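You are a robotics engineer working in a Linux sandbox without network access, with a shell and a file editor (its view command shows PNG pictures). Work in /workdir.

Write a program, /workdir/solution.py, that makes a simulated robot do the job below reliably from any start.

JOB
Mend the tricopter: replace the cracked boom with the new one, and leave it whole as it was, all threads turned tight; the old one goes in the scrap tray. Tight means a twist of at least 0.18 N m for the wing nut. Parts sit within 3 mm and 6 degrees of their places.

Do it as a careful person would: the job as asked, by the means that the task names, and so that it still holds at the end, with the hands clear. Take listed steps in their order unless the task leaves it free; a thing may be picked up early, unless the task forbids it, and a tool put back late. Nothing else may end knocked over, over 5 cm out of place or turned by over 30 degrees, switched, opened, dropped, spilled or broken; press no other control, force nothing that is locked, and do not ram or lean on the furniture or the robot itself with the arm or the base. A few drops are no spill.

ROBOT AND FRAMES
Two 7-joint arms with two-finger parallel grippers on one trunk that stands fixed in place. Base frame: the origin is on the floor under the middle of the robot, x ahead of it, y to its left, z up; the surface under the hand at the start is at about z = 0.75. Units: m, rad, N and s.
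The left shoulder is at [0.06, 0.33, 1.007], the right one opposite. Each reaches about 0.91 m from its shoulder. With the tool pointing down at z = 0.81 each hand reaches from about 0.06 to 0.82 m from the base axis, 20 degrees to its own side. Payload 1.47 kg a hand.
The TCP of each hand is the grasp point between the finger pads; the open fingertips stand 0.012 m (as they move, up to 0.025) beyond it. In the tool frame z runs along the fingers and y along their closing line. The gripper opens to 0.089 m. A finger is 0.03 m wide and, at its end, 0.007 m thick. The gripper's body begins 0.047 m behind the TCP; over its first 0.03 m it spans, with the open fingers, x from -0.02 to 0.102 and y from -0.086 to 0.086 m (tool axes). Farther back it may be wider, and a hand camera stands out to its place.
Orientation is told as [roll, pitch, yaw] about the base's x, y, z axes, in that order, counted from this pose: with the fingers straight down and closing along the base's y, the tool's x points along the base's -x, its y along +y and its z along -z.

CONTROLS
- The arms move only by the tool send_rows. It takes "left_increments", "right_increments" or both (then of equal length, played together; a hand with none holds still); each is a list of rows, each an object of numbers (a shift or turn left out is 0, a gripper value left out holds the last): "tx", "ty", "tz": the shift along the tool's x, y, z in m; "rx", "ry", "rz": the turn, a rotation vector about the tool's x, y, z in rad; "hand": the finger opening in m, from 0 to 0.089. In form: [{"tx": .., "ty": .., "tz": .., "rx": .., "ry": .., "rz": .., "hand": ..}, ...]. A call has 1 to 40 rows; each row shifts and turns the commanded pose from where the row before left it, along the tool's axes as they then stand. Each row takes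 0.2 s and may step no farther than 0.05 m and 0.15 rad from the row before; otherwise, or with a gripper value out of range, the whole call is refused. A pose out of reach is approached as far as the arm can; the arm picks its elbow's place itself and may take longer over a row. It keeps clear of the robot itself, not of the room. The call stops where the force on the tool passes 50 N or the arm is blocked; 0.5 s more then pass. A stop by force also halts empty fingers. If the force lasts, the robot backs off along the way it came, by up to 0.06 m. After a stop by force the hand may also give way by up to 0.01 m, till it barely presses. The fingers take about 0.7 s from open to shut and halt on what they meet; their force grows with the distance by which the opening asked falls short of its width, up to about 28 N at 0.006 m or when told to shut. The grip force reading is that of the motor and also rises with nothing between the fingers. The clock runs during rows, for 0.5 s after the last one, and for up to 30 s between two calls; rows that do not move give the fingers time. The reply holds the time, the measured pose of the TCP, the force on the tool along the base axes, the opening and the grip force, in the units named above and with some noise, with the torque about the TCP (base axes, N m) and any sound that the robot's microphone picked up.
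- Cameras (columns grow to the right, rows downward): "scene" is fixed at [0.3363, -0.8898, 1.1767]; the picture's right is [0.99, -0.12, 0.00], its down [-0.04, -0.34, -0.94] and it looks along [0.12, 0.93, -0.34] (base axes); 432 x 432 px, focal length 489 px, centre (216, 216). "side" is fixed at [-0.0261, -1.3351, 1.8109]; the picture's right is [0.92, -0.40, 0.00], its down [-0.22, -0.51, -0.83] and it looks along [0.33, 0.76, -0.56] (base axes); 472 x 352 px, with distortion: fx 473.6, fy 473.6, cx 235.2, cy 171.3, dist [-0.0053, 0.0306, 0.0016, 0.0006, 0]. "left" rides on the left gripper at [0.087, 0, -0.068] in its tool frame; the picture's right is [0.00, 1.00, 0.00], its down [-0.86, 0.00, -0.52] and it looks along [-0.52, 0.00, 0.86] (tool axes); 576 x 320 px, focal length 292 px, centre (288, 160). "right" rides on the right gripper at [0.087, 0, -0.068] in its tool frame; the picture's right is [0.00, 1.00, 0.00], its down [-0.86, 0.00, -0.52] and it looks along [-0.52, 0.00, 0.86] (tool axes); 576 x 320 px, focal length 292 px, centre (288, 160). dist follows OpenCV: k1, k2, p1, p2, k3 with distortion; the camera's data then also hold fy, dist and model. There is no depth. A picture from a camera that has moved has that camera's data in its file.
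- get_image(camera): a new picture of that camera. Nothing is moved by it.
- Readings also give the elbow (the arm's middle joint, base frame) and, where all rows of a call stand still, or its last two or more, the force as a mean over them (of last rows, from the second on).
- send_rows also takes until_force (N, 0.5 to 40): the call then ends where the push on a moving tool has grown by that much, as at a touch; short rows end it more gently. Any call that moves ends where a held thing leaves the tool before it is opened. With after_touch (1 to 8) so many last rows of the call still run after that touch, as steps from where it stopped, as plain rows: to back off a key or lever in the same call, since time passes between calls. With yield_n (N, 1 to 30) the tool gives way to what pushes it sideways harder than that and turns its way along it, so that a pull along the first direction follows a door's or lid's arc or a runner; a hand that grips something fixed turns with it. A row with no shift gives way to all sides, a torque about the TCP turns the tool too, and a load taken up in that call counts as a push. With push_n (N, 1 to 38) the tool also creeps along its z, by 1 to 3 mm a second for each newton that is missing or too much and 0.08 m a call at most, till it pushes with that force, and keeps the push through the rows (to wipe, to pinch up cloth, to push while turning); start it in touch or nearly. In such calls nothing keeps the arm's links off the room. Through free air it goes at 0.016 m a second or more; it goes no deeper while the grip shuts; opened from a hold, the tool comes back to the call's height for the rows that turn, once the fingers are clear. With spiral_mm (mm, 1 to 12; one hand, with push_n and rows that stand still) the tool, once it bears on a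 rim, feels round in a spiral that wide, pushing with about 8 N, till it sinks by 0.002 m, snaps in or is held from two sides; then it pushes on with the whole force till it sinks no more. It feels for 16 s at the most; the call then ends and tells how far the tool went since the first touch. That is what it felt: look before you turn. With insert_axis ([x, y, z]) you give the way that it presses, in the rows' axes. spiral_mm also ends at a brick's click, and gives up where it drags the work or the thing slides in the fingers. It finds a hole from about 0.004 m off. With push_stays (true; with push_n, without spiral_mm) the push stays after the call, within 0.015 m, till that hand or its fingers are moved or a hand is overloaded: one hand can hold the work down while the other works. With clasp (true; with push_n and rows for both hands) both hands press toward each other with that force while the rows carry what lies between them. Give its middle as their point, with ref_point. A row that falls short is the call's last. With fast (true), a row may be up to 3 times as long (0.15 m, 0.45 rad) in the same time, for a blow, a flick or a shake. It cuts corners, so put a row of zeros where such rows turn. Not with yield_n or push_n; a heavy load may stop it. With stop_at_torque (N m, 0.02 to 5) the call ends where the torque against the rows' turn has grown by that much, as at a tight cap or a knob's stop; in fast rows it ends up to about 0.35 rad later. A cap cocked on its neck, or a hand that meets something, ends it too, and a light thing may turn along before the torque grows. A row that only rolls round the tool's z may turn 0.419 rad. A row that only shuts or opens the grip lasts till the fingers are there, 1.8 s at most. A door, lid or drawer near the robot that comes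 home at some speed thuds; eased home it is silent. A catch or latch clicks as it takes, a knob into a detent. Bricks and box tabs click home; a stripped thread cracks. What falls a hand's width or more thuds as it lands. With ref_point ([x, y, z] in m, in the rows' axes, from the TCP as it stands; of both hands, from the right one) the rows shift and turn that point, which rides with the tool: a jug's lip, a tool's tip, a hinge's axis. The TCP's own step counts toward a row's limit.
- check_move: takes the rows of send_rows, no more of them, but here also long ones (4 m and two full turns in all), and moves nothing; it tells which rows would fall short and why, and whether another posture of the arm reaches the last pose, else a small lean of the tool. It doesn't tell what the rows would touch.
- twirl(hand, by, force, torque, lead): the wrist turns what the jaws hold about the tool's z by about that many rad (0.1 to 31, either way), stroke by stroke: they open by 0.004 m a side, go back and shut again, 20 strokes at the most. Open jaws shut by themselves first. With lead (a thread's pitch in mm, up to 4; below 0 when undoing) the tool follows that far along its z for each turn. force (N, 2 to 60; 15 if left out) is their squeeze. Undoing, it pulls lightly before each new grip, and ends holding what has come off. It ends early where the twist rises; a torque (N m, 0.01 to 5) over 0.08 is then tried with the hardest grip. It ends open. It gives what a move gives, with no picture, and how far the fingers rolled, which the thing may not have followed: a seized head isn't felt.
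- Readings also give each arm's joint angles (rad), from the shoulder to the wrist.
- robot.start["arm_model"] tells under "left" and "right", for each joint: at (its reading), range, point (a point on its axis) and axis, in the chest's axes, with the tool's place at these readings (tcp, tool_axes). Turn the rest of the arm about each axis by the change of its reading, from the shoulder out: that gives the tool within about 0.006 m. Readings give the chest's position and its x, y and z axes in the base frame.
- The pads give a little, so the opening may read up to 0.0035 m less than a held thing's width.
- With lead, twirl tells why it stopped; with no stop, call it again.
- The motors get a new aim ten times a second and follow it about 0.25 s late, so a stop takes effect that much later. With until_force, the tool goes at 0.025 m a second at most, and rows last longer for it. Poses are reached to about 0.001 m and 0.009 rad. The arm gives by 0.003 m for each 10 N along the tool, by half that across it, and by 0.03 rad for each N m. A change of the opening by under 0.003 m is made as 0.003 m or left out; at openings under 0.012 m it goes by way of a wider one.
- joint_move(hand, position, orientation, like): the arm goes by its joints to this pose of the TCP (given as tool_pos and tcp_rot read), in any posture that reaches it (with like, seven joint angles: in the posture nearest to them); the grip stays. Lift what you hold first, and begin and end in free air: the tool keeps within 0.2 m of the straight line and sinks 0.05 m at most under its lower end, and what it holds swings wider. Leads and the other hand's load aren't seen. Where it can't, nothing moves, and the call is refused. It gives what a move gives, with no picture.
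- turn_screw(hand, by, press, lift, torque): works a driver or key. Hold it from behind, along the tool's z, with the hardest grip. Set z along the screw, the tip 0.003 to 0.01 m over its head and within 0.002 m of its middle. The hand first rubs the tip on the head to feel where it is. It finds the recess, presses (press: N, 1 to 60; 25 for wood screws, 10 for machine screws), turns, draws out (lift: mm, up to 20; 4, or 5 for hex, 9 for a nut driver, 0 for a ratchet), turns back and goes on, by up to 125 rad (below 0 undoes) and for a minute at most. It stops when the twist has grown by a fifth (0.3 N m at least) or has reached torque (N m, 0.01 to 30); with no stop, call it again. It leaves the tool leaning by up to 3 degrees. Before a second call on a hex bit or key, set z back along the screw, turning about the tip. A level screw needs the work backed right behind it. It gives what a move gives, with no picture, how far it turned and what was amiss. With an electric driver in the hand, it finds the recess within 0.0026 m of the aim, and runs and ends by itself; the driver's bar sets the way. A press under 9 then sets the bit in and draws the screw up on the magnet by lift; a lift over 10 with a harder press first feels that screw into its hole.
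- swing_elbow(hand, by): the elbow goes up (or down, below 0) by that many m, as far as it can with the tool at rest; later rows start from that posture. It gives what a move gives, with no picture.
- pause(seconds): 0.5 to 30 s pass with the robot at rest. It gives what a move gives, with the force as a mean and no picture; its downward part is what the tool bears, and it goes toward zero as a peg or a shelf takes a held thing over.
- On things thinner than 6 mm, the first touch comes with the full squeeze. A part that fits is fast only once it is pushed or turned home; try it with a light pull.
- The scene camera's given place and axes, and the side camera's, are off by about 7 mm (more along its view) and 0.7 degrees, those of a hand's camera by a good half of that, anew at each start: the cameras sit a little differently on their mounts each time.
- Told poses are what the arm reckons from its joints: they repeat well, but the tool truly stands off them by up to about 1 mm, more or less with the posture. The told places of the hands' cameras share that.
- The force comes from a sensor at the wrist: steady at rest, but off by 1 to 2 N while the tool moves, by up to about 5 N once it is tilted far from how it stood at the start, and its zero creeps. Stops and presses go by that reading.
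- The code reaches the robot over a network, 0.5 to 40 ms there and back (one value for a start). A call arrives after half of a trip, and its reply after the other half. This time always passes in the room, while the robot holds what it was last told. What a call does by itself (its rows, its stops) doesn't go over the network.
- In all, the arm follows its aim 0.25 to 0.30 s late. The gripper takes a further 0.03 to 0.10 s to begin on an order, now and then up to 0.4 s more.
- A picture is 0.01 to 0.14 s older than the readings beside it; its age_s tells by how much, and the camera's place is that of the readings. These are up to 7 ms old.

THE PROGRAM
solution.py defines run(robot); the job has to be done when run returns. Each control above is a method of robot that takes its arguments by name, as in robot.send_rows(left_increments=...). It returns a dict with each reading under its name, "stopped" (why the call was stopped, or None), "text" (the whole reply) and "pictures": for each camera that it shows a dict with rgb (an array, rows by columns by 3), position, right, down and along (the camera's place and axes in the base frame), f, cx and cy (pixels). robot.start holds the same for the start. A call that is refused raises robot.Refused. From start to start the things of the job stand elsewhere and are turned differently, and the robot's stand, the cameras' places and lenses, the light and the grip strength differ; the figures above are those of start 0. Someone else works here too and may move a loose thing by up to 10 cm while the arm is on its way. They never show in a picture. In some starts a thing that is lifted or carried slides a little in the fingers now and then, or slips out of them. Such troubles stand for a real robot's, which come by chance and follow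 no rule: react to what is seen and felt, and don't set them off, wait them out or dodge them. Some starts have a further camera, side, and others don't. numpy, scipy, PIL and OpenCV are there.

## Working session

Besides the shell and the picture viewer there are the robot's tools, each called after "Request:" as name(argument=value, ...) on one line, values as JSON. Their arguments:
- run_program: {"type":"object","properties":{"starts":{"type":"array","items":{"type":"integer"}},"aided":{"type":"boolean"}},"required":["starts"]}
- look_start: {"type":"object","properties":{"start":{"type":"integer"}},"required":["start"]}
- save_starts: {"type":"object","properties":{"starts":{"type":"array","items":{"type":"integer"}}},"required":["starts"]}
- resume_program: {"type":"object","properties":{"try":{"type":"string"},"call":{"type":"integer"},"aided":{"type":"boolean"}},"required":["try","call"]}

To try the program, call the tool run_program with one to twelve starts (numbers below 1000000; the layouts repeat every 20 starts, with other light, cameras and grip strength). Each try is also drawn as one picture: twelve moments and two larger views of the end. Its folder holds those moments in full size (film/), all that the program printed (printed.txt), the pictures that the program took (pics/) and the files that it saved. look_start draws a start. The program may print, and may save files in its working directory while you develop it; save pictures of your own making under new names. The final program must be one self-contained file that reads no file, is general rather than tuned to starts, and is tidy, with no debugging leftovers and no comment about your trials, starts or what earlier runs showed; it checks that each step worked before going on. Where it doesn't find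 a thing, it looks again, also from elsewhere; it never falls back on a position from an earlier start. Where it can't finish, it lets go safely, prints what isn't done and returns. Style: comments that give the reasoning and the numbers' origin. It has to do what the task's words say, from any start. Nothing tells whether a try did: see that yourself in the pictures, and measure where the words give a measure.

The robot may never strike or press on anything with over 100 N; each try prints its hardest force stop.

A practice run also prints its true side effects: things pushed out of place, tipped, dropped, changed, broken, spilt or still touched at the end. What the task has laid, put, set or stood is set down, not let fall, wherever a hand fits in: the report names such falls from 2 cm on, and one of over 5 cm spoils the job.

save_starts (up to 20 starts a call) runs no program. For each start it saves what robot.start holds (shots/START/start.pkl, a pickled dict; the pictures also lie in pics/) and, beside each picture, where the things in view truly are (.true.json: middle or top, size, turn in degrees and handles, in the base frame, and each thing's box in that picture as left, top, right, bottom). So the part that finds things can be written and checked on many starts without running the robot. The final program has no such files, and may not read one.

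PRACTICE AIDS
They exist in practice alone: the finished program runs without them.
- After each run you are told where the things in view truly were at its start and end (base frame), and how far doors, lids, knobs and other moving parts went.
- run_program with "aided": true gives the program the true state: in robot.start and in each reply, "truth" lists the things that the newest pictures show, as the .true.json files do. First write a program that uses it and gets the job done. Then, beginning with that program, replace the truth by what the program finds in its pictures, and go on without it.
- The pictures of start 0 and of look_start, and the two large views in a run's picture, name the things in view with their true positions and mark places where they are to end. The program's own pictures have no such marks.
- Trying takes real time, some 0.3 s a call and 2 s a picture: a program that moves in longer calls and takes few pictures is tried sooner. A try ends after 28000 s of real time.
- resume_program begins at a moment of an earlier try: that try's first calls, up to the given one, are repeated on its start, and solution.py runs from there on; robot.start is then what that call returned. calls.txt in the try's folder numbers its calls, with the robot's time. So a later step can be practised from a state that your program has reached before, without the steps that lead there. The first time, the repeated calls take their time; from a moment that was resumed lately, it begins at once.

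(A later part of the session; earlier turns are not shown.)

```bash
cd /workdir && cat a24.py h.py sm.sh lg.sh mk.py; ls runs 2>/dev/null | tail -30; ls
```

```text
exec(open('h.py').read())
def mkjob(run,n,seats):
    P=pics(run); j=Job.__new__(Job); r=[p for p in P if p['n']<=n][-1]; j.where=r['where']; j.z=r['z']; j.seats=seats; j.bare=np.zeros(GRID.shape[:2],bool)
    for p in P:
        if p['n']<=n: j.note(p['v'])
    A=[p for p in P if p['n']<=n and p['tag'].endswith('around')]
    return j,A[-4:]
_pf=pinch_for
def pinch_for(s,*a):
    global SP; SP=s; return _pf(s,*a)
ims=[]
for run,n,name,seats in eval(sys.argv[1]):
    j,A=mkjob(run,n,seats); t0=time.time(); SP=None
    j.where[name]=A[0]['where'][name]
    tips,op=j.locate_askew(name,[p['v'] for p in A])
    tn={'old boom':'cracked boom','new boom':'boom'}.get(name,name)
    print(run,[p['n'] for p in A],name,None if tips is None else (origin(tips),round(math.degrees(yaw_of(tips))),round(op,3),SP.mean(0)),[(t['centre'],t['yaw']) for t in truths(A[-1],tn)][:1],round(time.time()-t0,1))
    for p in A[:3]:
        im=p['rgb'].copy(); v=p['v']
        if SP is not None:
            for u in v.pixels(SP[::7]).astype(int): cv2.circle(im,tuple(u),0,(0,0,255))
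        if tips is not None: draw(im,v,tips,[box((-0.015,0.015),(s*op/2,s*(op/2+0.007)),(0,)) for s in (-1,1)])
        ims.append(label(im,f"{run} {p['n']}"))
tile(ims,3)
import json,glob,os,sys,time,pickle,numpy as np,cv2
from data import load,tile
exec(open('see.py').read()+open('arm.py').read()+open('job.py').read())
np.set_printoptions(suppress=True,linewidth=200,precision=4)
def pics(run,ns=None):
    out=[]
    fs=[f for f in sorted(glob.glob(f'runs/{run}/pics/*_right.png')+glob.glob(f'runs/{run}/pics/*_left.png')) if '/000_' not in f]
    rec=json.load(open(f'runs/{run}/rec.json'))
    for r,f in zip(rec,fs[len(fs)-len(rec):]):
        if ns is not None and r['n'] not in ns: continue
        p=load(f); p.update(r); p['v']=View(p,np.array(r['mount']),r['gap']); p['where']={k:np.array(v) for k,v in r['where'].items()}; out.append(p)
    return out
def draw(im,v,T,parts,col=(0,255,255)):
    for c in parts:
        uv,h=v.hull(place(T,c)); cv2.polylines(im,[(uv[h]*16).astype(np.int32)],True,col,1,cv2.LINE_AA,4)
def label(im,s): cv2.putText(im,s,(3,14),0,0.5,(255,255,0)); return im
def classes(v):
    im=np.zeros(v.table.shape+(3,),np.uint8)+np.uint8([0,0,255])
    for k,c in (('table',(0,110,0)),('dark',(40,40,40)),('pale',(200,200,200)),('wood',(230,200,100)),('orange',(255,120,0)),('red',(255,0,0)),('purple',(150,0,200)),('glare',(255,255,255))): im[getattr(v,k)]=c
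    return im
def tpose(t):
    y=math.radians(t['yaw']); c=np.array(t['centre']); n=t['name']
    if n=='tricopter hub': return frame(at(c+0.02975*heading(y+math.pi/2),0.75),y-math.pi/6)
    if 'boom' in n: return frame(at(c-0.0585*heading(y),0.75),y)
    return frame(at(c,t['foot_top_z'][0]),y)
def truths(p,*names): return [t for t in p['truth'] if t['name'] in names]
def err(T,G,per=2*math.pi): d=G[:3,:3].T@(origin(T)-origin(G))*1000; return np.array([d[0],d[1],math.degrees(wrap(yaw_of(T)-yaw_of(G),per))]).round(1)
def startpics():
    for i in range(20):
        S=pickle.load(open(f'shots/{i}/start.pkl','rb'))
        tr=json.load(open(glob.glob(f'shots/{i}/pics/*scene.true.json')[0])); tr=tr if isinstance(tr,list) else tr['things']
        for side in('right','left'):
            p=dict(S['pictures'][side]); p.update(v=View(p,np.zeros(6),0.089),truth=tr,n=i,side=side,tag='start'); yield p
def allpics(pat='02[1-9]_*'):
    for d in sorted(glob.glob('runs/'+pat)):
        if os.path.exists(d+'/rec.json'):
            for p in pics(d[5:]): p['run']=d[5:]; yield p
#!/bin/bash
# sm.sh NNN : short summary of a batch
for d in runs/$1_*; do echo "== $d"; grep -E "PLAN|INJECTED|PRINT|rescue [a-z]+ [a-z]+ (True|False)|Error|MOVED" $d/log.txt | cut -c1-150; done
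#!/bin/bash
# lg.sh run [from] [to] : compact log
awk -v a=${2:-0} -v b=${3:-9999} '$1>=a && $1<=b' runs/$1/log.txt | grep -v ' pic ' | sed 's/take_nut_off>//; s/take_disc_off>//; s/scrap_old_boom>//g; s/fit_new_boom>//; s/put_disc_back>//; s/screw_nut_on>//; s/survey>//; s/, /,/g; s/array//; s/np.float64//; s/  */ /g' | cut -c1-${W:-150}
"""mk.py RUN CALL 'code' : solution that resumes with the job state recorded at that call"""
import sys,json,subprocess,base64,zlib
exec(open('h.py').read())
run_,n=sys.argv[1],int(sys.argv[2])
P=[p for p in pics(run_) if p['n']<=n]; r=P[-1]; bare=np.zeros(GRID.shape[:2],bool)
for p in P: bare|=p['v'].plan(morph(p['v'].table,cv2.MORPH_OPEN,3),r['z'])>0.9
m=[p['mount'] for p in P if p['side']=='right'][-1]
body='\n'.join('    '+l for l in sys.argv[3].split('\n'))
open('p2.py','w').write(f'''
def run(robot):
  import base64,zlib
  robot=_Robot(robot); job=_job(robot); arm=job.right; arm.resting=False; _S['n']=0
  job.where={{k:np.array(v) for k,v in { {k:v.tolist() for k,v in r['where'].items()}!r}.items()}}; job.z={r['z']}; arm.mount=np.array({m!r})
  job.bare=np.frombuffer(zlib.decompress(base64.b64decode({base64.b64encode(zlib.compress(bare.tobytes()))!r})),bool).reshape(GRID.shape[:2]).copy()
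  job.disc_yaw=0.0; job.strokes=13
  try:
{body}
  except Exception:
    _log(_tb.format_exc()); raise
''')
subprocess.run(['./build.sh','dev.py','p0.py','p2.py'])
030_start24
031_start36
032_start15
032_start21
032_start23
032_start24
032_start25
032_start26
032_start28
032_start29
032_start32
032_start35
032_start36
032_start37
033_start23
034_start0
034_start1
034_start10
034_start11
034_start2
034_start3
034_start4
034_start5
034_start6
034_start7
034_start8
034_start9
035_start10
035_start16
035_start19
__pycache__
a1.py
a10.py
a11.py
a12.py
a13.py
a14.py
a15.py
a16.py
a17.py
a2.py
a20.py
a21.py
a22.py
a23.py
a24.py
a3.py
a4.py
a5.py
a6.py
a7.py
a8.py
a9.py
arm.py
arm_v3.py
build.sh
cs.py
data.py
dev.py
e1.py
e10.py
e11.py
e12.py
e2.py
e3.py
e4.py
e5.py
e6.py
e7.py
e8.py
e9.py
ed.py
h.py
inj.py
job.py
job_v1.py
job_v2.py
job_v3.py
lay.py
lg.sh
lib0.py
lst.py
m1.py
mk.py
mont.py
p0.py
p1.py
p2.py
p3.py
pics
rect.py
reg.py
runs
see.py
see_old.py
see_v1.py
see_v2.py
see_v3.py
see_v4.py
shots
sm.sh
solution.py
start0
t1.py
t10.py
t2.py
t3.py
t4.py
t5.py
t6.py
t7.py
t8.py
t9.py
v
v1.py
w1.py
x1.py
x2.py
```

```bash
cd /workdir && cat ed.py; ./sm.sh 034 | head -150; ./sm.sh 035
```

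```text
class Ed:
    def __init__(s,f): s.f=f; s.s=open(f).read()
    def rep(s,a,b,n=1):
        assert s.s.count(a)>=1,a
        s.s=s.s.replace(a,b) if n==0 else s.s.replace(a,b,n)
    def cut(s,a,b,new):
        i=s.s.index(a); j=s.s.index(b,i); s.s=s.s[:i]+new+s.s[j:]
    def save(s): open(s.f,'w').write(s.s)
== runs/034_start0
  2     4 PLAN [('scrap_old_boom', ('across_tray', 'park')), 0.0009313677449702684, np.int64(1)]
145   219 INJECTED old boom
145   219 PRINT Trying again: it slipped out of the fingers (injected)
210   298 PRINT Trying again: the old boom could not be gripped
268   369 PRINT Trying again: the old boom could not be gripped
325   439 PRINT Trying again: the old boom could not be gripped
327   441 PRINT Not done: lay the cracked boom in the scrap tray; fit the new boom; put the clamp disc back; screw the wing nut on; turn the clamp dis
== runs/034_start1
  2     8 PLAN [('take_nut_off', ('park',)), 0.6435737672377683, np.int64(0)]
 90   155 INJECTED wing nut
 90   155 PRINT Trying again: it slipped out of the fingers (injected)
335   506 PRINT The tricopter is mended.
== runs/034_start10
  1     2 PRINT Trying again: the arm was stopped: stopped (left hand): the arm was blocked (forearm on something outside); the commanded pose is now 
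  5    12 PLAN [('scrap_old_boom', ('across_tray', 'park')), 0.9500029373140981, np.int64(1)]
128   204 INJECTED old boom
128   204 PRINT Trying again: it slipped out of the fingers (injected)
157   245   rescue old boom True
180   282   rescue old boom True
193   300   rescue old boom False
238   359   rescue old boom False
288   423 PRINT Trying again: the old boom is nowhere to be seen
316   464   rescue old boom True
342   500   rescue old boom False
391   562 PRINT Trying again: the old boom is nowhere to be seen
419   605   rescue old boom True
441   640   rescue old boom True
480   701   rescue old boom True
700  1008 PRINT The tricopter is mended.
== runs/034_start11
  2     4 PLAN [('take_nut_off', ('park',)), 0.4947077435893048, np.int64(0)]
 95   159 INJECTED wing nut
 95   159 PRINT Trying again: it slipped out of the fingers (injected)
129   218   rescue wing nut True
218   344 PRINT Trying again: it slipped out of the fingers
235   357 PRINT Trying again: it slipped out of the fingers
357   543 PRINT Trying again: the wing nut will not stand
430   660 PRINT Trying again: the wing nut will not stand
483   739 PRINT Trying again: it slipped out of the fingers
505   769 PRINT Trying again: the right hand cannot reach there
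514   782 PRINT Not done: screw the wing nut on; turn the clamp disc as it was; tighten the wing nut; check the tricopter
== runs/034_start2
  2     4 PLAN [('fit_new_boom', ('over_hub',)), 0.7389170992625126, np.int64(0)]
164   258 INJECTED new boom
164   258 PRINT Trying again: it slipped out of the fingers (injected)
365   537 PRINT The tricopter is mended.
== runs/034_start3
  2     5 PLAN [('scrap_old_boom', ('lift',)), 0.6100715995604962, np.int64(1)]
119   189 INJECTED old boom
119   189 PRINT Trying again: it slipped out of the fingers (injected)
356   522 PRINT The tricopter is mended.
== runs/034_start4
  2     4 PLAN [('fit_new_boom', ('over_hub',)), 0.7039862074446364, np.int64(0)]
150   242 INJECTED new boom
150   242 PRINT Trying again: it slipped out of the fingers (injected)
184   286 PRINT Trying again: the new boom could not be gripped
230   349 PRINT Trying again: the new boom could not be gripped
276   424   rescue new boom True
290   440 PRINT Trying again: the new boom could not be gripped
294   445 PRINT Not done: fit the new boom; put the clamp disc back; screw the wing nut on; turn the clamp disc as it was; tighten the wing nut; check
== runs/034_start5
  2     4 PLAN [('scrap_old_boom', ('across_tray', 'park')), 0.4559105984662636, np.int64(1)]
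142   221 INJECTED old boom
142   221 PRINT Trying again: it slipped out of the fingers (injected)
173   273   rescue old boom True
202   301 PRINT Trying again: the old boom could not be gripped
222   316 PRINT Trying again: the old boom could not be gripped
242   332 PRINT Trying again: the old boom could not be gripped
246   337 PRINT Not done: lay the cracked boom in the scrap tray; fit the new boom; put the clamp disc back; screw the wing nut on; turn the clamp dis
== runs/034_start6
  2     8 PLAN [('scrap_old_boom', ('across_tray', 'park')), 0.8911732402350575, np.int64(1)]
121   200 INJECTED old boom
121   200 PRINT Trying again: it slipped out of the fingers (injected)
146   219 PRINT Trying again: the old boom could not be gripped
166   232 PRINT Trying again: the old boom could not be gripped
189   250 PRINT Trying again: the old boom could not be gripped
193   255 PRINT Not done: lay the cracked boom in the scrap tray; fit the new boom; put the clamp disc back; screw the wing nut on; turn the clamp dis
== runs/034_start7
  2     3 PLAN [('scrap_old_boom', ('lift',)), 0.9649580357852471, np.int64(0)]
129   210 INJECTED old boom
129   210 PRINT Trying again: it slipped out of the fingers (injected)
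341   521 PRINT The tricopter is mended.
== runs/034_start8
  2     4 PLAN [('take_disc_off', ('park',)), 0.2768825617259423, np.int64(1)]
110   178 INJECTED clamp disc
110   178 PRINT Trying again: it slipped out of the fingers (injected)
153   243   rescue clamp disc True
366   555 PRINT The tricopter is mended.
== runs/034_start9
  2     4 PLAN [('screw_nut_on', ('over_hub',)), 0.18166741615991966, np.int64(0)]
234   360 INJECTED wing nut
234   360 PRINT Trying again: it slipped out of the fingers (injected)
357   543 PRINT The tricopter is mended.
== runs/035_start10
== runs/035_start16
== runs/035_start19grep: runs/035_start10/log.txt: No such file or directory
grep: runs/035_start16/log.txt: No such file or directory
grep: runs/035_start19/log.txt: No such file or directory
```

```bash
cd /workdir && W=190 ./lg.sh 034_start11 92 300 | grep -v "scrap_old\|unscrew" | awk '$1<135 || $1>195' | head -150
```

```text
 93 155 r lift 1 p [0.7051,-0.09,0.8416] y -1.224 q7 -1.351 F [0.4,0.4,0.1] T 0.01 g 0.0041 
 94 158 r park 7 p [0.6266,-0.1529,0.8415] y -2.002 q7 -0.607 F [0.1,0.2,0.4] T 0.02 g 0.0341 
 95 159 r park 4 p [0.6267,-0.1529,0.8416] y -2.002 q7 -0.607 F [-0.02,0.11,0.22] T 0.02 g 0.0 
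 95 159 INJECTED wing nut
 95 159 PRINT Trying again: it slipped out of the fingers (injected)
 97 162 r recover 1 p [0.6267,-0.1529,0.8416] y -2.002 q7 -0.607 F [-0.02,0.14,0.23] T 0.01 g 0.03 
 98 163 r recover 3 p [0.6267,-0.1527,0.8864] y -2.002 q7 -0.634 F [0.1,0.0,0.1] T 0.0 g 0.03 
102 168 hub [ 0.7062 -0.0906 0.7507] -77.1 err [ 0.4 -0.9] -0.1 tilt 0 z [0.75,0.788]
102 168 nut rise None
103 168 spy wing nut None truth [ 0.618 -0.162 0.767] tilt 75 z [0.746,0.787]
104 169 r sight>search>around 2 p [0.7067,-0.0899,0.8755] y 2.299 q7 1.244 F [0.2,-0.2,0.1] T 0.0 g 0.03 
105 172 r sight>search>around 9 p [0.6311,-0.1432,0.9511] y 1.096 q7 2.354 F [0.0,-0.3,0.2] T 0.02 g 0.0799 
107 173 spy wing nut None truth [ 0.618 -0.162 0.767] tilt 75 z [0.746,0.787]
108 176 r sight>search>around 12 p [0.6184,-0.148,0.9512] y 2.643 q7 0.864 F [-0.3,-0.4,-0.1] T 0.01 g 0.0799 
110 177 spy wing nut None truth [ 0.618 -0.162 0.767] tilt 75 z [0.746,0.787]
111 181 r sight>search>around 12 p [0.6227,-0.1613,0.9513] y -2.039 q7 -0.686 F [0.0,0.0,0.2] T 0.01 g 0.0799 
113 182 spy wing nut None truth [ 0.618 -0.162 0.767] tilt 75 z [0.746,0.787]
114 186 r sight>search>around 12 p [0.6354,-0.1576,0.9512] y -0.49 q7 -2.152 F [0.1,0.1,0.1] T 0.01 g 0.0799 
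116 186 spy wing nut None truth [ 0.618 -0.162 0.767] tilt 75 z [0.746,0.787]
117 191 r sight>search>rescue 14 p [0.6126,-0.1671,0.8558] y -2.442 q7 -0.353 F [0.0,-0.5,0.4] T 0.01 g 0.0264 
119 196 r sight>search>rescue 17 p [0.6132,-0.1672,0.7781] y -2.44 q7 -0.337 F [0.1,-0.3,0.4] T 0.02 g 0.0264 
120 197 r sight>search>rescue 1 p [0.6132,-0.1672,0.778] y -2.44 q7 -0.337 F [0.14,-0.23,0.2] T 0.02 g 0.0156 
121 198 r sight>search>rescue 4 p [0.6132,-0.1672,0.778] y -2.44 q7 -0.337 F [0.14,-0.19,0.22] T 0.02 g 0.0156 
122 199 r sight>search>rescue 4 p [0.613,-0.1674,0.7835] y -2.44 q7 -0.339 F [-0.1,0.0,-0.3] T 0.01 g 0.0156 
123 201 r sight>search>rescue 4 p [0.613,-0.1674,0.7835] y -2.44 q7 -0.339 F [-0.1,-0.03,-0.09] T 0.01 g 0.0156 
124 204 r sight>search>rescue 15 p [0.6137,-0.1669,0.8562] y -2.44 q7 -0.354 F [-0.3,0.3,-0.1] T 0.01 g 0.0156 
125 206 r sight>search>rescue 5 p [0.5253,-0.2447,0.8564] y -2.442 q7 -0.489 F [0.1,-0.2,0.2] T 0.01 g 0.0156 
127 215 r sight>search>rescue 40 p [0.5254,-0.2447,0.7844] y -2.442 q7 -0.457 F [-0.1,0.2,0.3] T 0.02 g 0.0156 
128 217 r sight>search>rescue 8 p [0.5258,-0.2448,0.778] y -2.442 q7 -0.454 F [0.0,-0.2,0.3] T 0.02 g 0.0156 STOP stopped in row 8 (right hand): the force
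129 218 r sight>search>rescue 1 p [0.5258,-0.2448,0.778] y -2.442 q7 -0.454 F [-0.03,-0.17,0.17] T 0.02 g 0.0264 
129 218 rescue wing nut True
130 220 r sight>search>around 7 p [0.5247,-0.2455,0.8758] y -2.442 q7 -0.496 F [0.1,-0.3,0.1] T 0.01 g 0.0264 
131 224 r sight>search>around 14 p [0.5395,-0.2461,0.9508] y -0.6 q7 -2.36 F [-0.2,0.2,-0.1] T 0.01 g 0.0804 
196 319 l set_down 23 p [0.6662,0.1741,0.7842] y 1.955 q7 -0.791 F [0.6,0.0,0.2] T -0.02 g 0.012 Ey 0.3081 STOP stopped in row 23 (left hand): the force
197 321 l set_down 1 p [0.6664,0.1752,0.7843] y 1.955 q7 -0.792 F [0.29,0.19,0.13] T 0.0 g 0.036 Ey 0.3081 
198 323 l across_tray 7 p [0.6666,0.1747,0.8759] y 1.955 q7 -0.819 F [0.1,0.3,0.4] T -0.01 g 0.036 Ey 0.31 
199 324 l across_tray 4 p [0.5153,0.1262,0.8752] y 1.787 q7 -0.841 F [0.2,0.3,0.3] T 0.0 g 0.036 Ey 0.307 
201 328 l across_tray 12 p [0.5154,0.1254,0.876] y -2.91 q7 0.702 F [0.0,0.1,0.2] T -0.01 g 0.036 Ey 0.2969 
203 330 l across_tray 4 p [0.6373,0.1713,0.8757] y -2.756 q7 0.712 F [0.0,0.3,0.1] T -0.01 g 0.036 Ey 0.2961 
205 331 spy tray (([0.6658,0.1827,0.7507]),110.6,(1.0)) err [-0.2 0.7] -1.4 tilt 0 z [0.75,0.78]
206 333 l joint fetch>reach_for>withdraw [0.3783,0.2982,1.2011] E [-0.0129,0.3391,1.2948] [ 0.11 -0.43 -0.01 1.77 -0. 1.79 0.72] 
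207 336 r joint fetch>reach_for [0.5139,-0.4519,0.915] E [0.128,-0.3438,1.2959] [-0. 0.06 -0.26 2.13 0.02 0.95 2.79] 
208 336 check every row is in reach
209 337 r fetch>reach_for 2 p [0.514,-0.4525,0.8568] y -0.178 q7 3.014 F [0.3,0.1,0.2] T 0.02 g 0.036 
210 337 spy new boom (([ 0.4634,-0.4443, 0.7507]),-10.2,(1.0)) err [-0.2 -1.5] 0.8 tilt 0 z [0.749,0.798]
211 337 check every row is in reach
212 338 r fetch>reach_for 2 p [0.5133,-0.4534,0.8296] y -0.176 q7 2.993 F [0.4,0.1,-0.2] T 0.02 g 0.036 
213 339 r fetch>reach_for 1 p [0.5129,-0.4533,0.8283] y -0.176 q7 2.991 F [0.3,0.0,0.0] T 0.03 g 0.036 
214 341 r fetch>reach_for 11 p [0.5134,-0.4537,0.7791] y -0.176 q7 2.951 F [0.3,0.1,-0.1] T 0.02 g 0.036 
215 341 spy new boom (([ 0.4635,-0.4446, 0.7507]),-10.3,(1.0)) err [-0. -1.7] 0.7 tilt 0 z [0.749,0.798]
216 343 r fetch 1 p [0.5135,-0.4537,0.7792] y -0.176 q7 2.951 F [0.44,0.02,0.13] T 0.02 g 0.012 
216 343 inside new boom [-50.7948 0. -28.4581] 6.852157730108388e-17
217 343 check every row is in reach
218 344 r lift 8 p [0.5136,-0.4531,0.8192] y -0.176 q7 2.983 F [0.5,0.2,0.0] T 0.01 g 0.0 STOP stopped in row 6 (right hand): the held 
218 344 PRINT Trying again: it slipped out of the fingers
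220 346 r recover 1 p [0.5135,-0.4531,0.8188] y -0.176 q7 2.983 F [0.2,0.03,0.04] T 0.02 g 0.03 
221 346 check every row is in reach
222 348 r recover 4 p [0.513,-0.4532,0.8864] y -0.176 q7 3.025 F [0.7,0.0,0.1] T 0.01 g 0.03 
224 349 check every row is in reach
225 350 r fetch>reach_for 1 p [0.5132,-0.4531,0.8558] y -0.177 q7 3.007 F [0.6,0.0,0.1] T 0.01 g 0.036 
226 350 spy new boom (([ 0.4596,-0.4455, 0.7507]),-9.4,(1.0)) err [-0.8 -0.7] 0.6 tilt 0 z [0.749,0.798]
227 350 check every row is in reach
228 351 r fetch>reach_for 2 p [0.5105,-0.454,0.8292] y -0.167 q7 2.978 F [0.3,0.0,0.0] T 0.02 g 0.036 
229 352 r fetch>reach_for 1 p [0.5101,-0.4538,0.8291] y -0.159 q7 2.971 F [0.7,0.2,0.6] T 0.03 g 0.036 
230 354 r fetch>reach_for 11 p [0.5094,-0.4536,0.7796] y -0.159 q7 2.927 F [0.4,0.3,0.4] T 0.02 g 0.036 
232 354 spy new boom (([ 0.4596,-0.4456, 0.7507]),-9.4,(1.0)) err [-0.7 -0.8] 0.6 tilt 0 z [0.749,0.798]
233 356 r fetch 1 p [0.5094,-0.4536,0.7796] y -0.159 q7 2.929 F [0.42,0.13,0.34] T 0.01 g 0.012 
233 356 inside new boom [-50.4549 0. -28.7577] 1.3877787807814457e-17
234 356 check every row is in reach
235 357 r lift 8 p [0.51,-0.4542,0.8223] y -0.159 q7 2.962 F [-0.1,-0.2,0.4] T 0.01 g 0.0 STOP stopped in row 7 (right hand): the held 
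235 357 PRINT Trying again: it slipped out of the fingers
237 359 r recover 1 p [0.5099,-0.4542,0.8221] y -0.159 q7 2.962 F [0.42,-0.09,0.06] T 0.01 g 0.03 
238 359 check every row is in reach
239 361 r recover 4 p [0.5097,-0.4544,0.8857] y -0.159 q7 3.004 F [0.4,0.0,0.1] T 0.01 g 0.03 
241 362 check every row is in reach
242 363 r fetch>reach_for 1 p [0.5102,-0.4543,0.8554] y -0.159 q7 2.986 F [0.5,0.0,0.0] T 0.01 g 0.036 
243 363 spy new boom (([ 0.4537,-0.4462, 0.7507]),-9.1,(1.0)) err [-0.7 -1.3] 0.9 tilt 0 z [0.749,0.798]
244 363 check every row is in reach
245 364 r fetch>reach_for 2 p [0.5037,-0.4542,0.8283] y -0.159 q7 2.967 F [0.5,-0.2,0.2] T 0.01 g 0.036 
246 367 r fetch>reach_for 11 p [0.504,-0.4542,0.7795] y -0.159 q7 2.92 F [0.0,-0.1,0.0] T 0.02 g 0.036 
247 367 spy new boom (([ 0.4535,-0.446 , 0.7507]),-9.3,(1.0)) err [-0.9 -1.2] 0.7 tilt 0 z [0.749,0.798]
248 368 r fetch 1 p [0.5038,-0.4541,0.7793] y -0.159 q7 2.922 F [0.09,-0.07,0.16] T 0.01 g 0.012 
248 368 inside new boom [-50.9795 0. -28.4567] 1.214306433183765e-17
249 368 check every row is in reach
250 370 r lift 7 p [0.5036,-0.4542,0.8359] y -0.159 q7 2.971 F [0.3,0.0,-0.6] T 0.02 g 0.012 
251 378 r over_hub 37 p [0.7188,-0.148,0.8354] y -1.344 q7 -1.319 F [0.5,-0.1,-0.5] T 0.01 g 0.012 
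253 379 hub [ 0.7041 -0.0899 0.7507] -77.7 err [-1. 0.2] 0.3 tilt 0 z [0.75,0.788]
254 380 r fit_new_boom 1 p [0.7189,-0.1599,0.8349] y -1.354 q7 -1.325 F [0.0,0.2,-0.5] T 0.02 g 0.012 
255 382 r fit_new_boom 6 p [0.719,-0.1597,0.7985] y -1.354 q7 -1.314 F [0.5,0.1,-0.5] T 0.01 g 0.012 
256 383 r fit_new_boom 1 p [0.7185,-0.1607,0.7997] y -1.353 q7 -1.323 F [0.2,-0.1,-0.6] T 0.01 g 0.012 
257 388 r fit_new_boom 23 p [0.72,-0.1603,0.7798] y -1.354 q7 -1.319 F [0.3,-0.1,0.5] T 0.02 g 0.012 STOP stopped in row 23 (right hand): the forc
258 389 r fit_new_boom 1 p [0.72,-0.1603,0.7797] y -1.354 q7 -1.319 F [0.15,-0.08,0.19] T 0.01 g 0.036 
259 391 r rivet_misses>over_hub 6 p [0.7198,-0.1603,0.856] y -1.353 q7 -1.344 F [0.3,0.1,0.1] T 0.01 g 0.036 
260 393 r rivet_misses>over_hub 7 p [0.7038,-0.0897,0.8552] y -0.459 q7 -2.094 F [0.3,-0.1,0.4] T 0.02 g 0.036 
262 394 hub [ 0.7044 -0.09 0.7507] -77.7 err [-0.7 0.1] 0.3 tilt 0 z [0.75,0.788]
263 397 r rivet_misses>over_hub 13 p [0.7043,-0.0898,0.8552] y -2.259 q7 -0.541 F [-0.1,0.1,0.3] T 0.02 g 0.036 
265 398 hub [ 0.7047 -0.09 0.7507] -77.9 err [-0.4 0.1] 0.1 tilt 0 z [0.75,0.788]
265 398 rivet miss [[-0.0,-0.9,-0.1],[-0.3,-0.2,-0.2],[0.0,-0.8,-0.4]]
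266 400 r fetch>reach_for 8 p [0.47,-0.2947,0.8555] y -3.058 q7 0.01 F [0.4,-0.3,0.2] T 0.02 g 0.0749 
269 401 spy clamp disc (([ 0.472 ,-0.295 , 0.7507]),-145.4,(1.0)) err [-0. 0.] 0.6 tilt 0 z [0.75,0.762]
270 402 r fetch>reach_for 2 p [0.4712,-0.2947,0.829] y -3.058 q7 -0.009 F [0.4,0.2,0.2] T 0.03 g 0.0749 
271 403 r fetch>reach_for 1 p [0.4719,-0.2948,0.829] y -3.058 q7 -0.01 F [0.4,-0.2,0.3] T 0.02 g 0.0749 
272 406 r fetch>reach_for 12 p [0.4717,-0.2943,0.7754] y -3.058 q7 -0.058 F [0.0,-0.2,0.2] T 0.03 g 0.0749 
273 406 spy clamp disc (([ 0.4715,-0.2948, 0.7507]),154.8,(1.0)) err [-0.5 0.2] 0.8 tilt 0 z [0.75,0.762]
274 407 r fetch 1 p [0.4717,-0.2943,0.7756] y -3.058 q7 -0.058 F [0.14,-0.04,0.55] T 0.02 g 0.0547 
274 407 inside clamp disc [ 0.3164 0. -24.8591] -0.5241828347265131
275 409 r lift 8 p [0.4718,-0.2945,0.832] y -3.058 q7 -0.007 F [0.3,0.0,0.0] T 0.02 g 0.0547 
276 413 r over_hub 13 p [0.7049,-0.0889,0.8314] y -2.377 q7 -0.428 F [0.1,0.4,-0.3] T 0.02 g 0.0547 
279 414 hub [ 0.7047 -0.09 0.7507] -77.8 err [-0.4 0.1] 0.2 tilt 0 z [0.75,0.788]
280 415 r put_disc_back 3 p [0.7048,-0.0892,0.8181] y -2.379 q7 -0.429 F [0.1,-0.1,-0.3] T 0.02 g 0.0547 
281 415 r put_disc_back 1 p [0.7056,-0.0908,0.8194] y -2.379 q7 -0.431 F [0.3,0.0,0.2] T 0.02 g 0.0547 
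282 422 r put_disc_back 29 p [0.7055,-0.0901,0.7938] y -2.379 q7 -0.431 F [0.4,0.3,0.7] T 0.02 g 0.0547 STOP stopped in row 29 (right hand): the forc
283 423 r put_disc_back 1 p [0.7055,-0.0901,0.7937] y -2.379 q7 -0.431 F [0.44,0.2,0.34] T 0.02 g 0.0749 
284 424 r disc_on_stud>over_hub 5 p [0.7042,-0.0902,0.8555] y -2.379 q7 -0.426 F [-0.3,0.3,0.2] T 0.02 g 0.0749 
285 426 r disc_on_stud>over_hub 3 p [0.7034,-0.0901,0.8564] y -2.788 q7 -0.04 F [-0.2,0.2,0.8] T 0.02 g 0.0749 
286 426 hub [ 0.705 -0.0902 0.7507] -77.6 err [-0.1 -0.1] 0.4 tilt 0 z [0.75,0.788]
286 426 spy clamp disc (([ 0.7053,-0.0903, 0.7687]),-166.4,(1.0)) err [ 0.3 -0.3] 0.6 tilt 0 z [0.768,0.78]
287 428 r start_nut>fetch>reach_for 11 p [0.5349,-0.1938,0.8548] y -1.356 q7 -1.475 F [0.3,0.3,0.5] T 0.02 g 0.048 
290 429 spy wing nut (([ 0.5394,-0.2069, 0.7637]),12.0,(-0.51)) err [ 2.4 -8.9] 0.0 tilt 119 z [0.745,0.769]
291 430 r start_nut>fetch>reach_for 2 p [0.5363,-0.1939,0.8276] y -1.36 q7 -1.464 F [0.3,-0.3,0.2] T 0.03 g 0.048 
292 431 r start_nut>fetch>reach_for 1 p [0.5365,-0.1928,0.8288] y -1.359 q7 -1.478 F [0.4,0.2,0.4] T 0.01 g 0.048 
293 434 r start_nut>fetch>reach_for 12 p [0.5366,-0.1927,0.7764] y -1.359 q7 -1.463 F [0.2,0.0,0.4] T 0.02 g 0.048 
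294 435 r start_nut>fetch>reach_for 1 p [0.5363,-0.1934,0.7752] y -1.36 q7 -1.454 F [0.4,0.3,0.4] T 0.03 g 0.048 
295 436 r start_nut>fetch 1 p [0.5364,-0.1935,0.7753] y -1.36 q7 -1.454 F [0.31,0.16,0.58] T 0.03 g 0.0348 
296 438 r start_nut>fetch>stand_up>lift 9 p [0.5365,-0.193,0.8441] y -1.36 q7 -1.471 F [0.0,-0.4,-0.1] T 0.02 g 0.0348 Q [ 0.2 0.3 0.1 2.1 -0. 0.8] 
297 440 r start_nut>fetch>stand_up 5 p [0.5554,-0.2602,0.8433] y -2.014 q7 -0.991 F [0.0,-0.4,0.1] T 0.02 g 0.0348 Q [ 0.1 0.3 -0. 2.1 0. 0.8] 
299 443 r start_nut>fetch>stand_up 9 p [0.5549,-0.2604,0.8264] y -2.012 q7 -2.606 F [0.2,-0.2,0.0] T 0.06 g 0.0348 Q [-0.4 0.4 0.2 2.3 1.5 1. ] 
```

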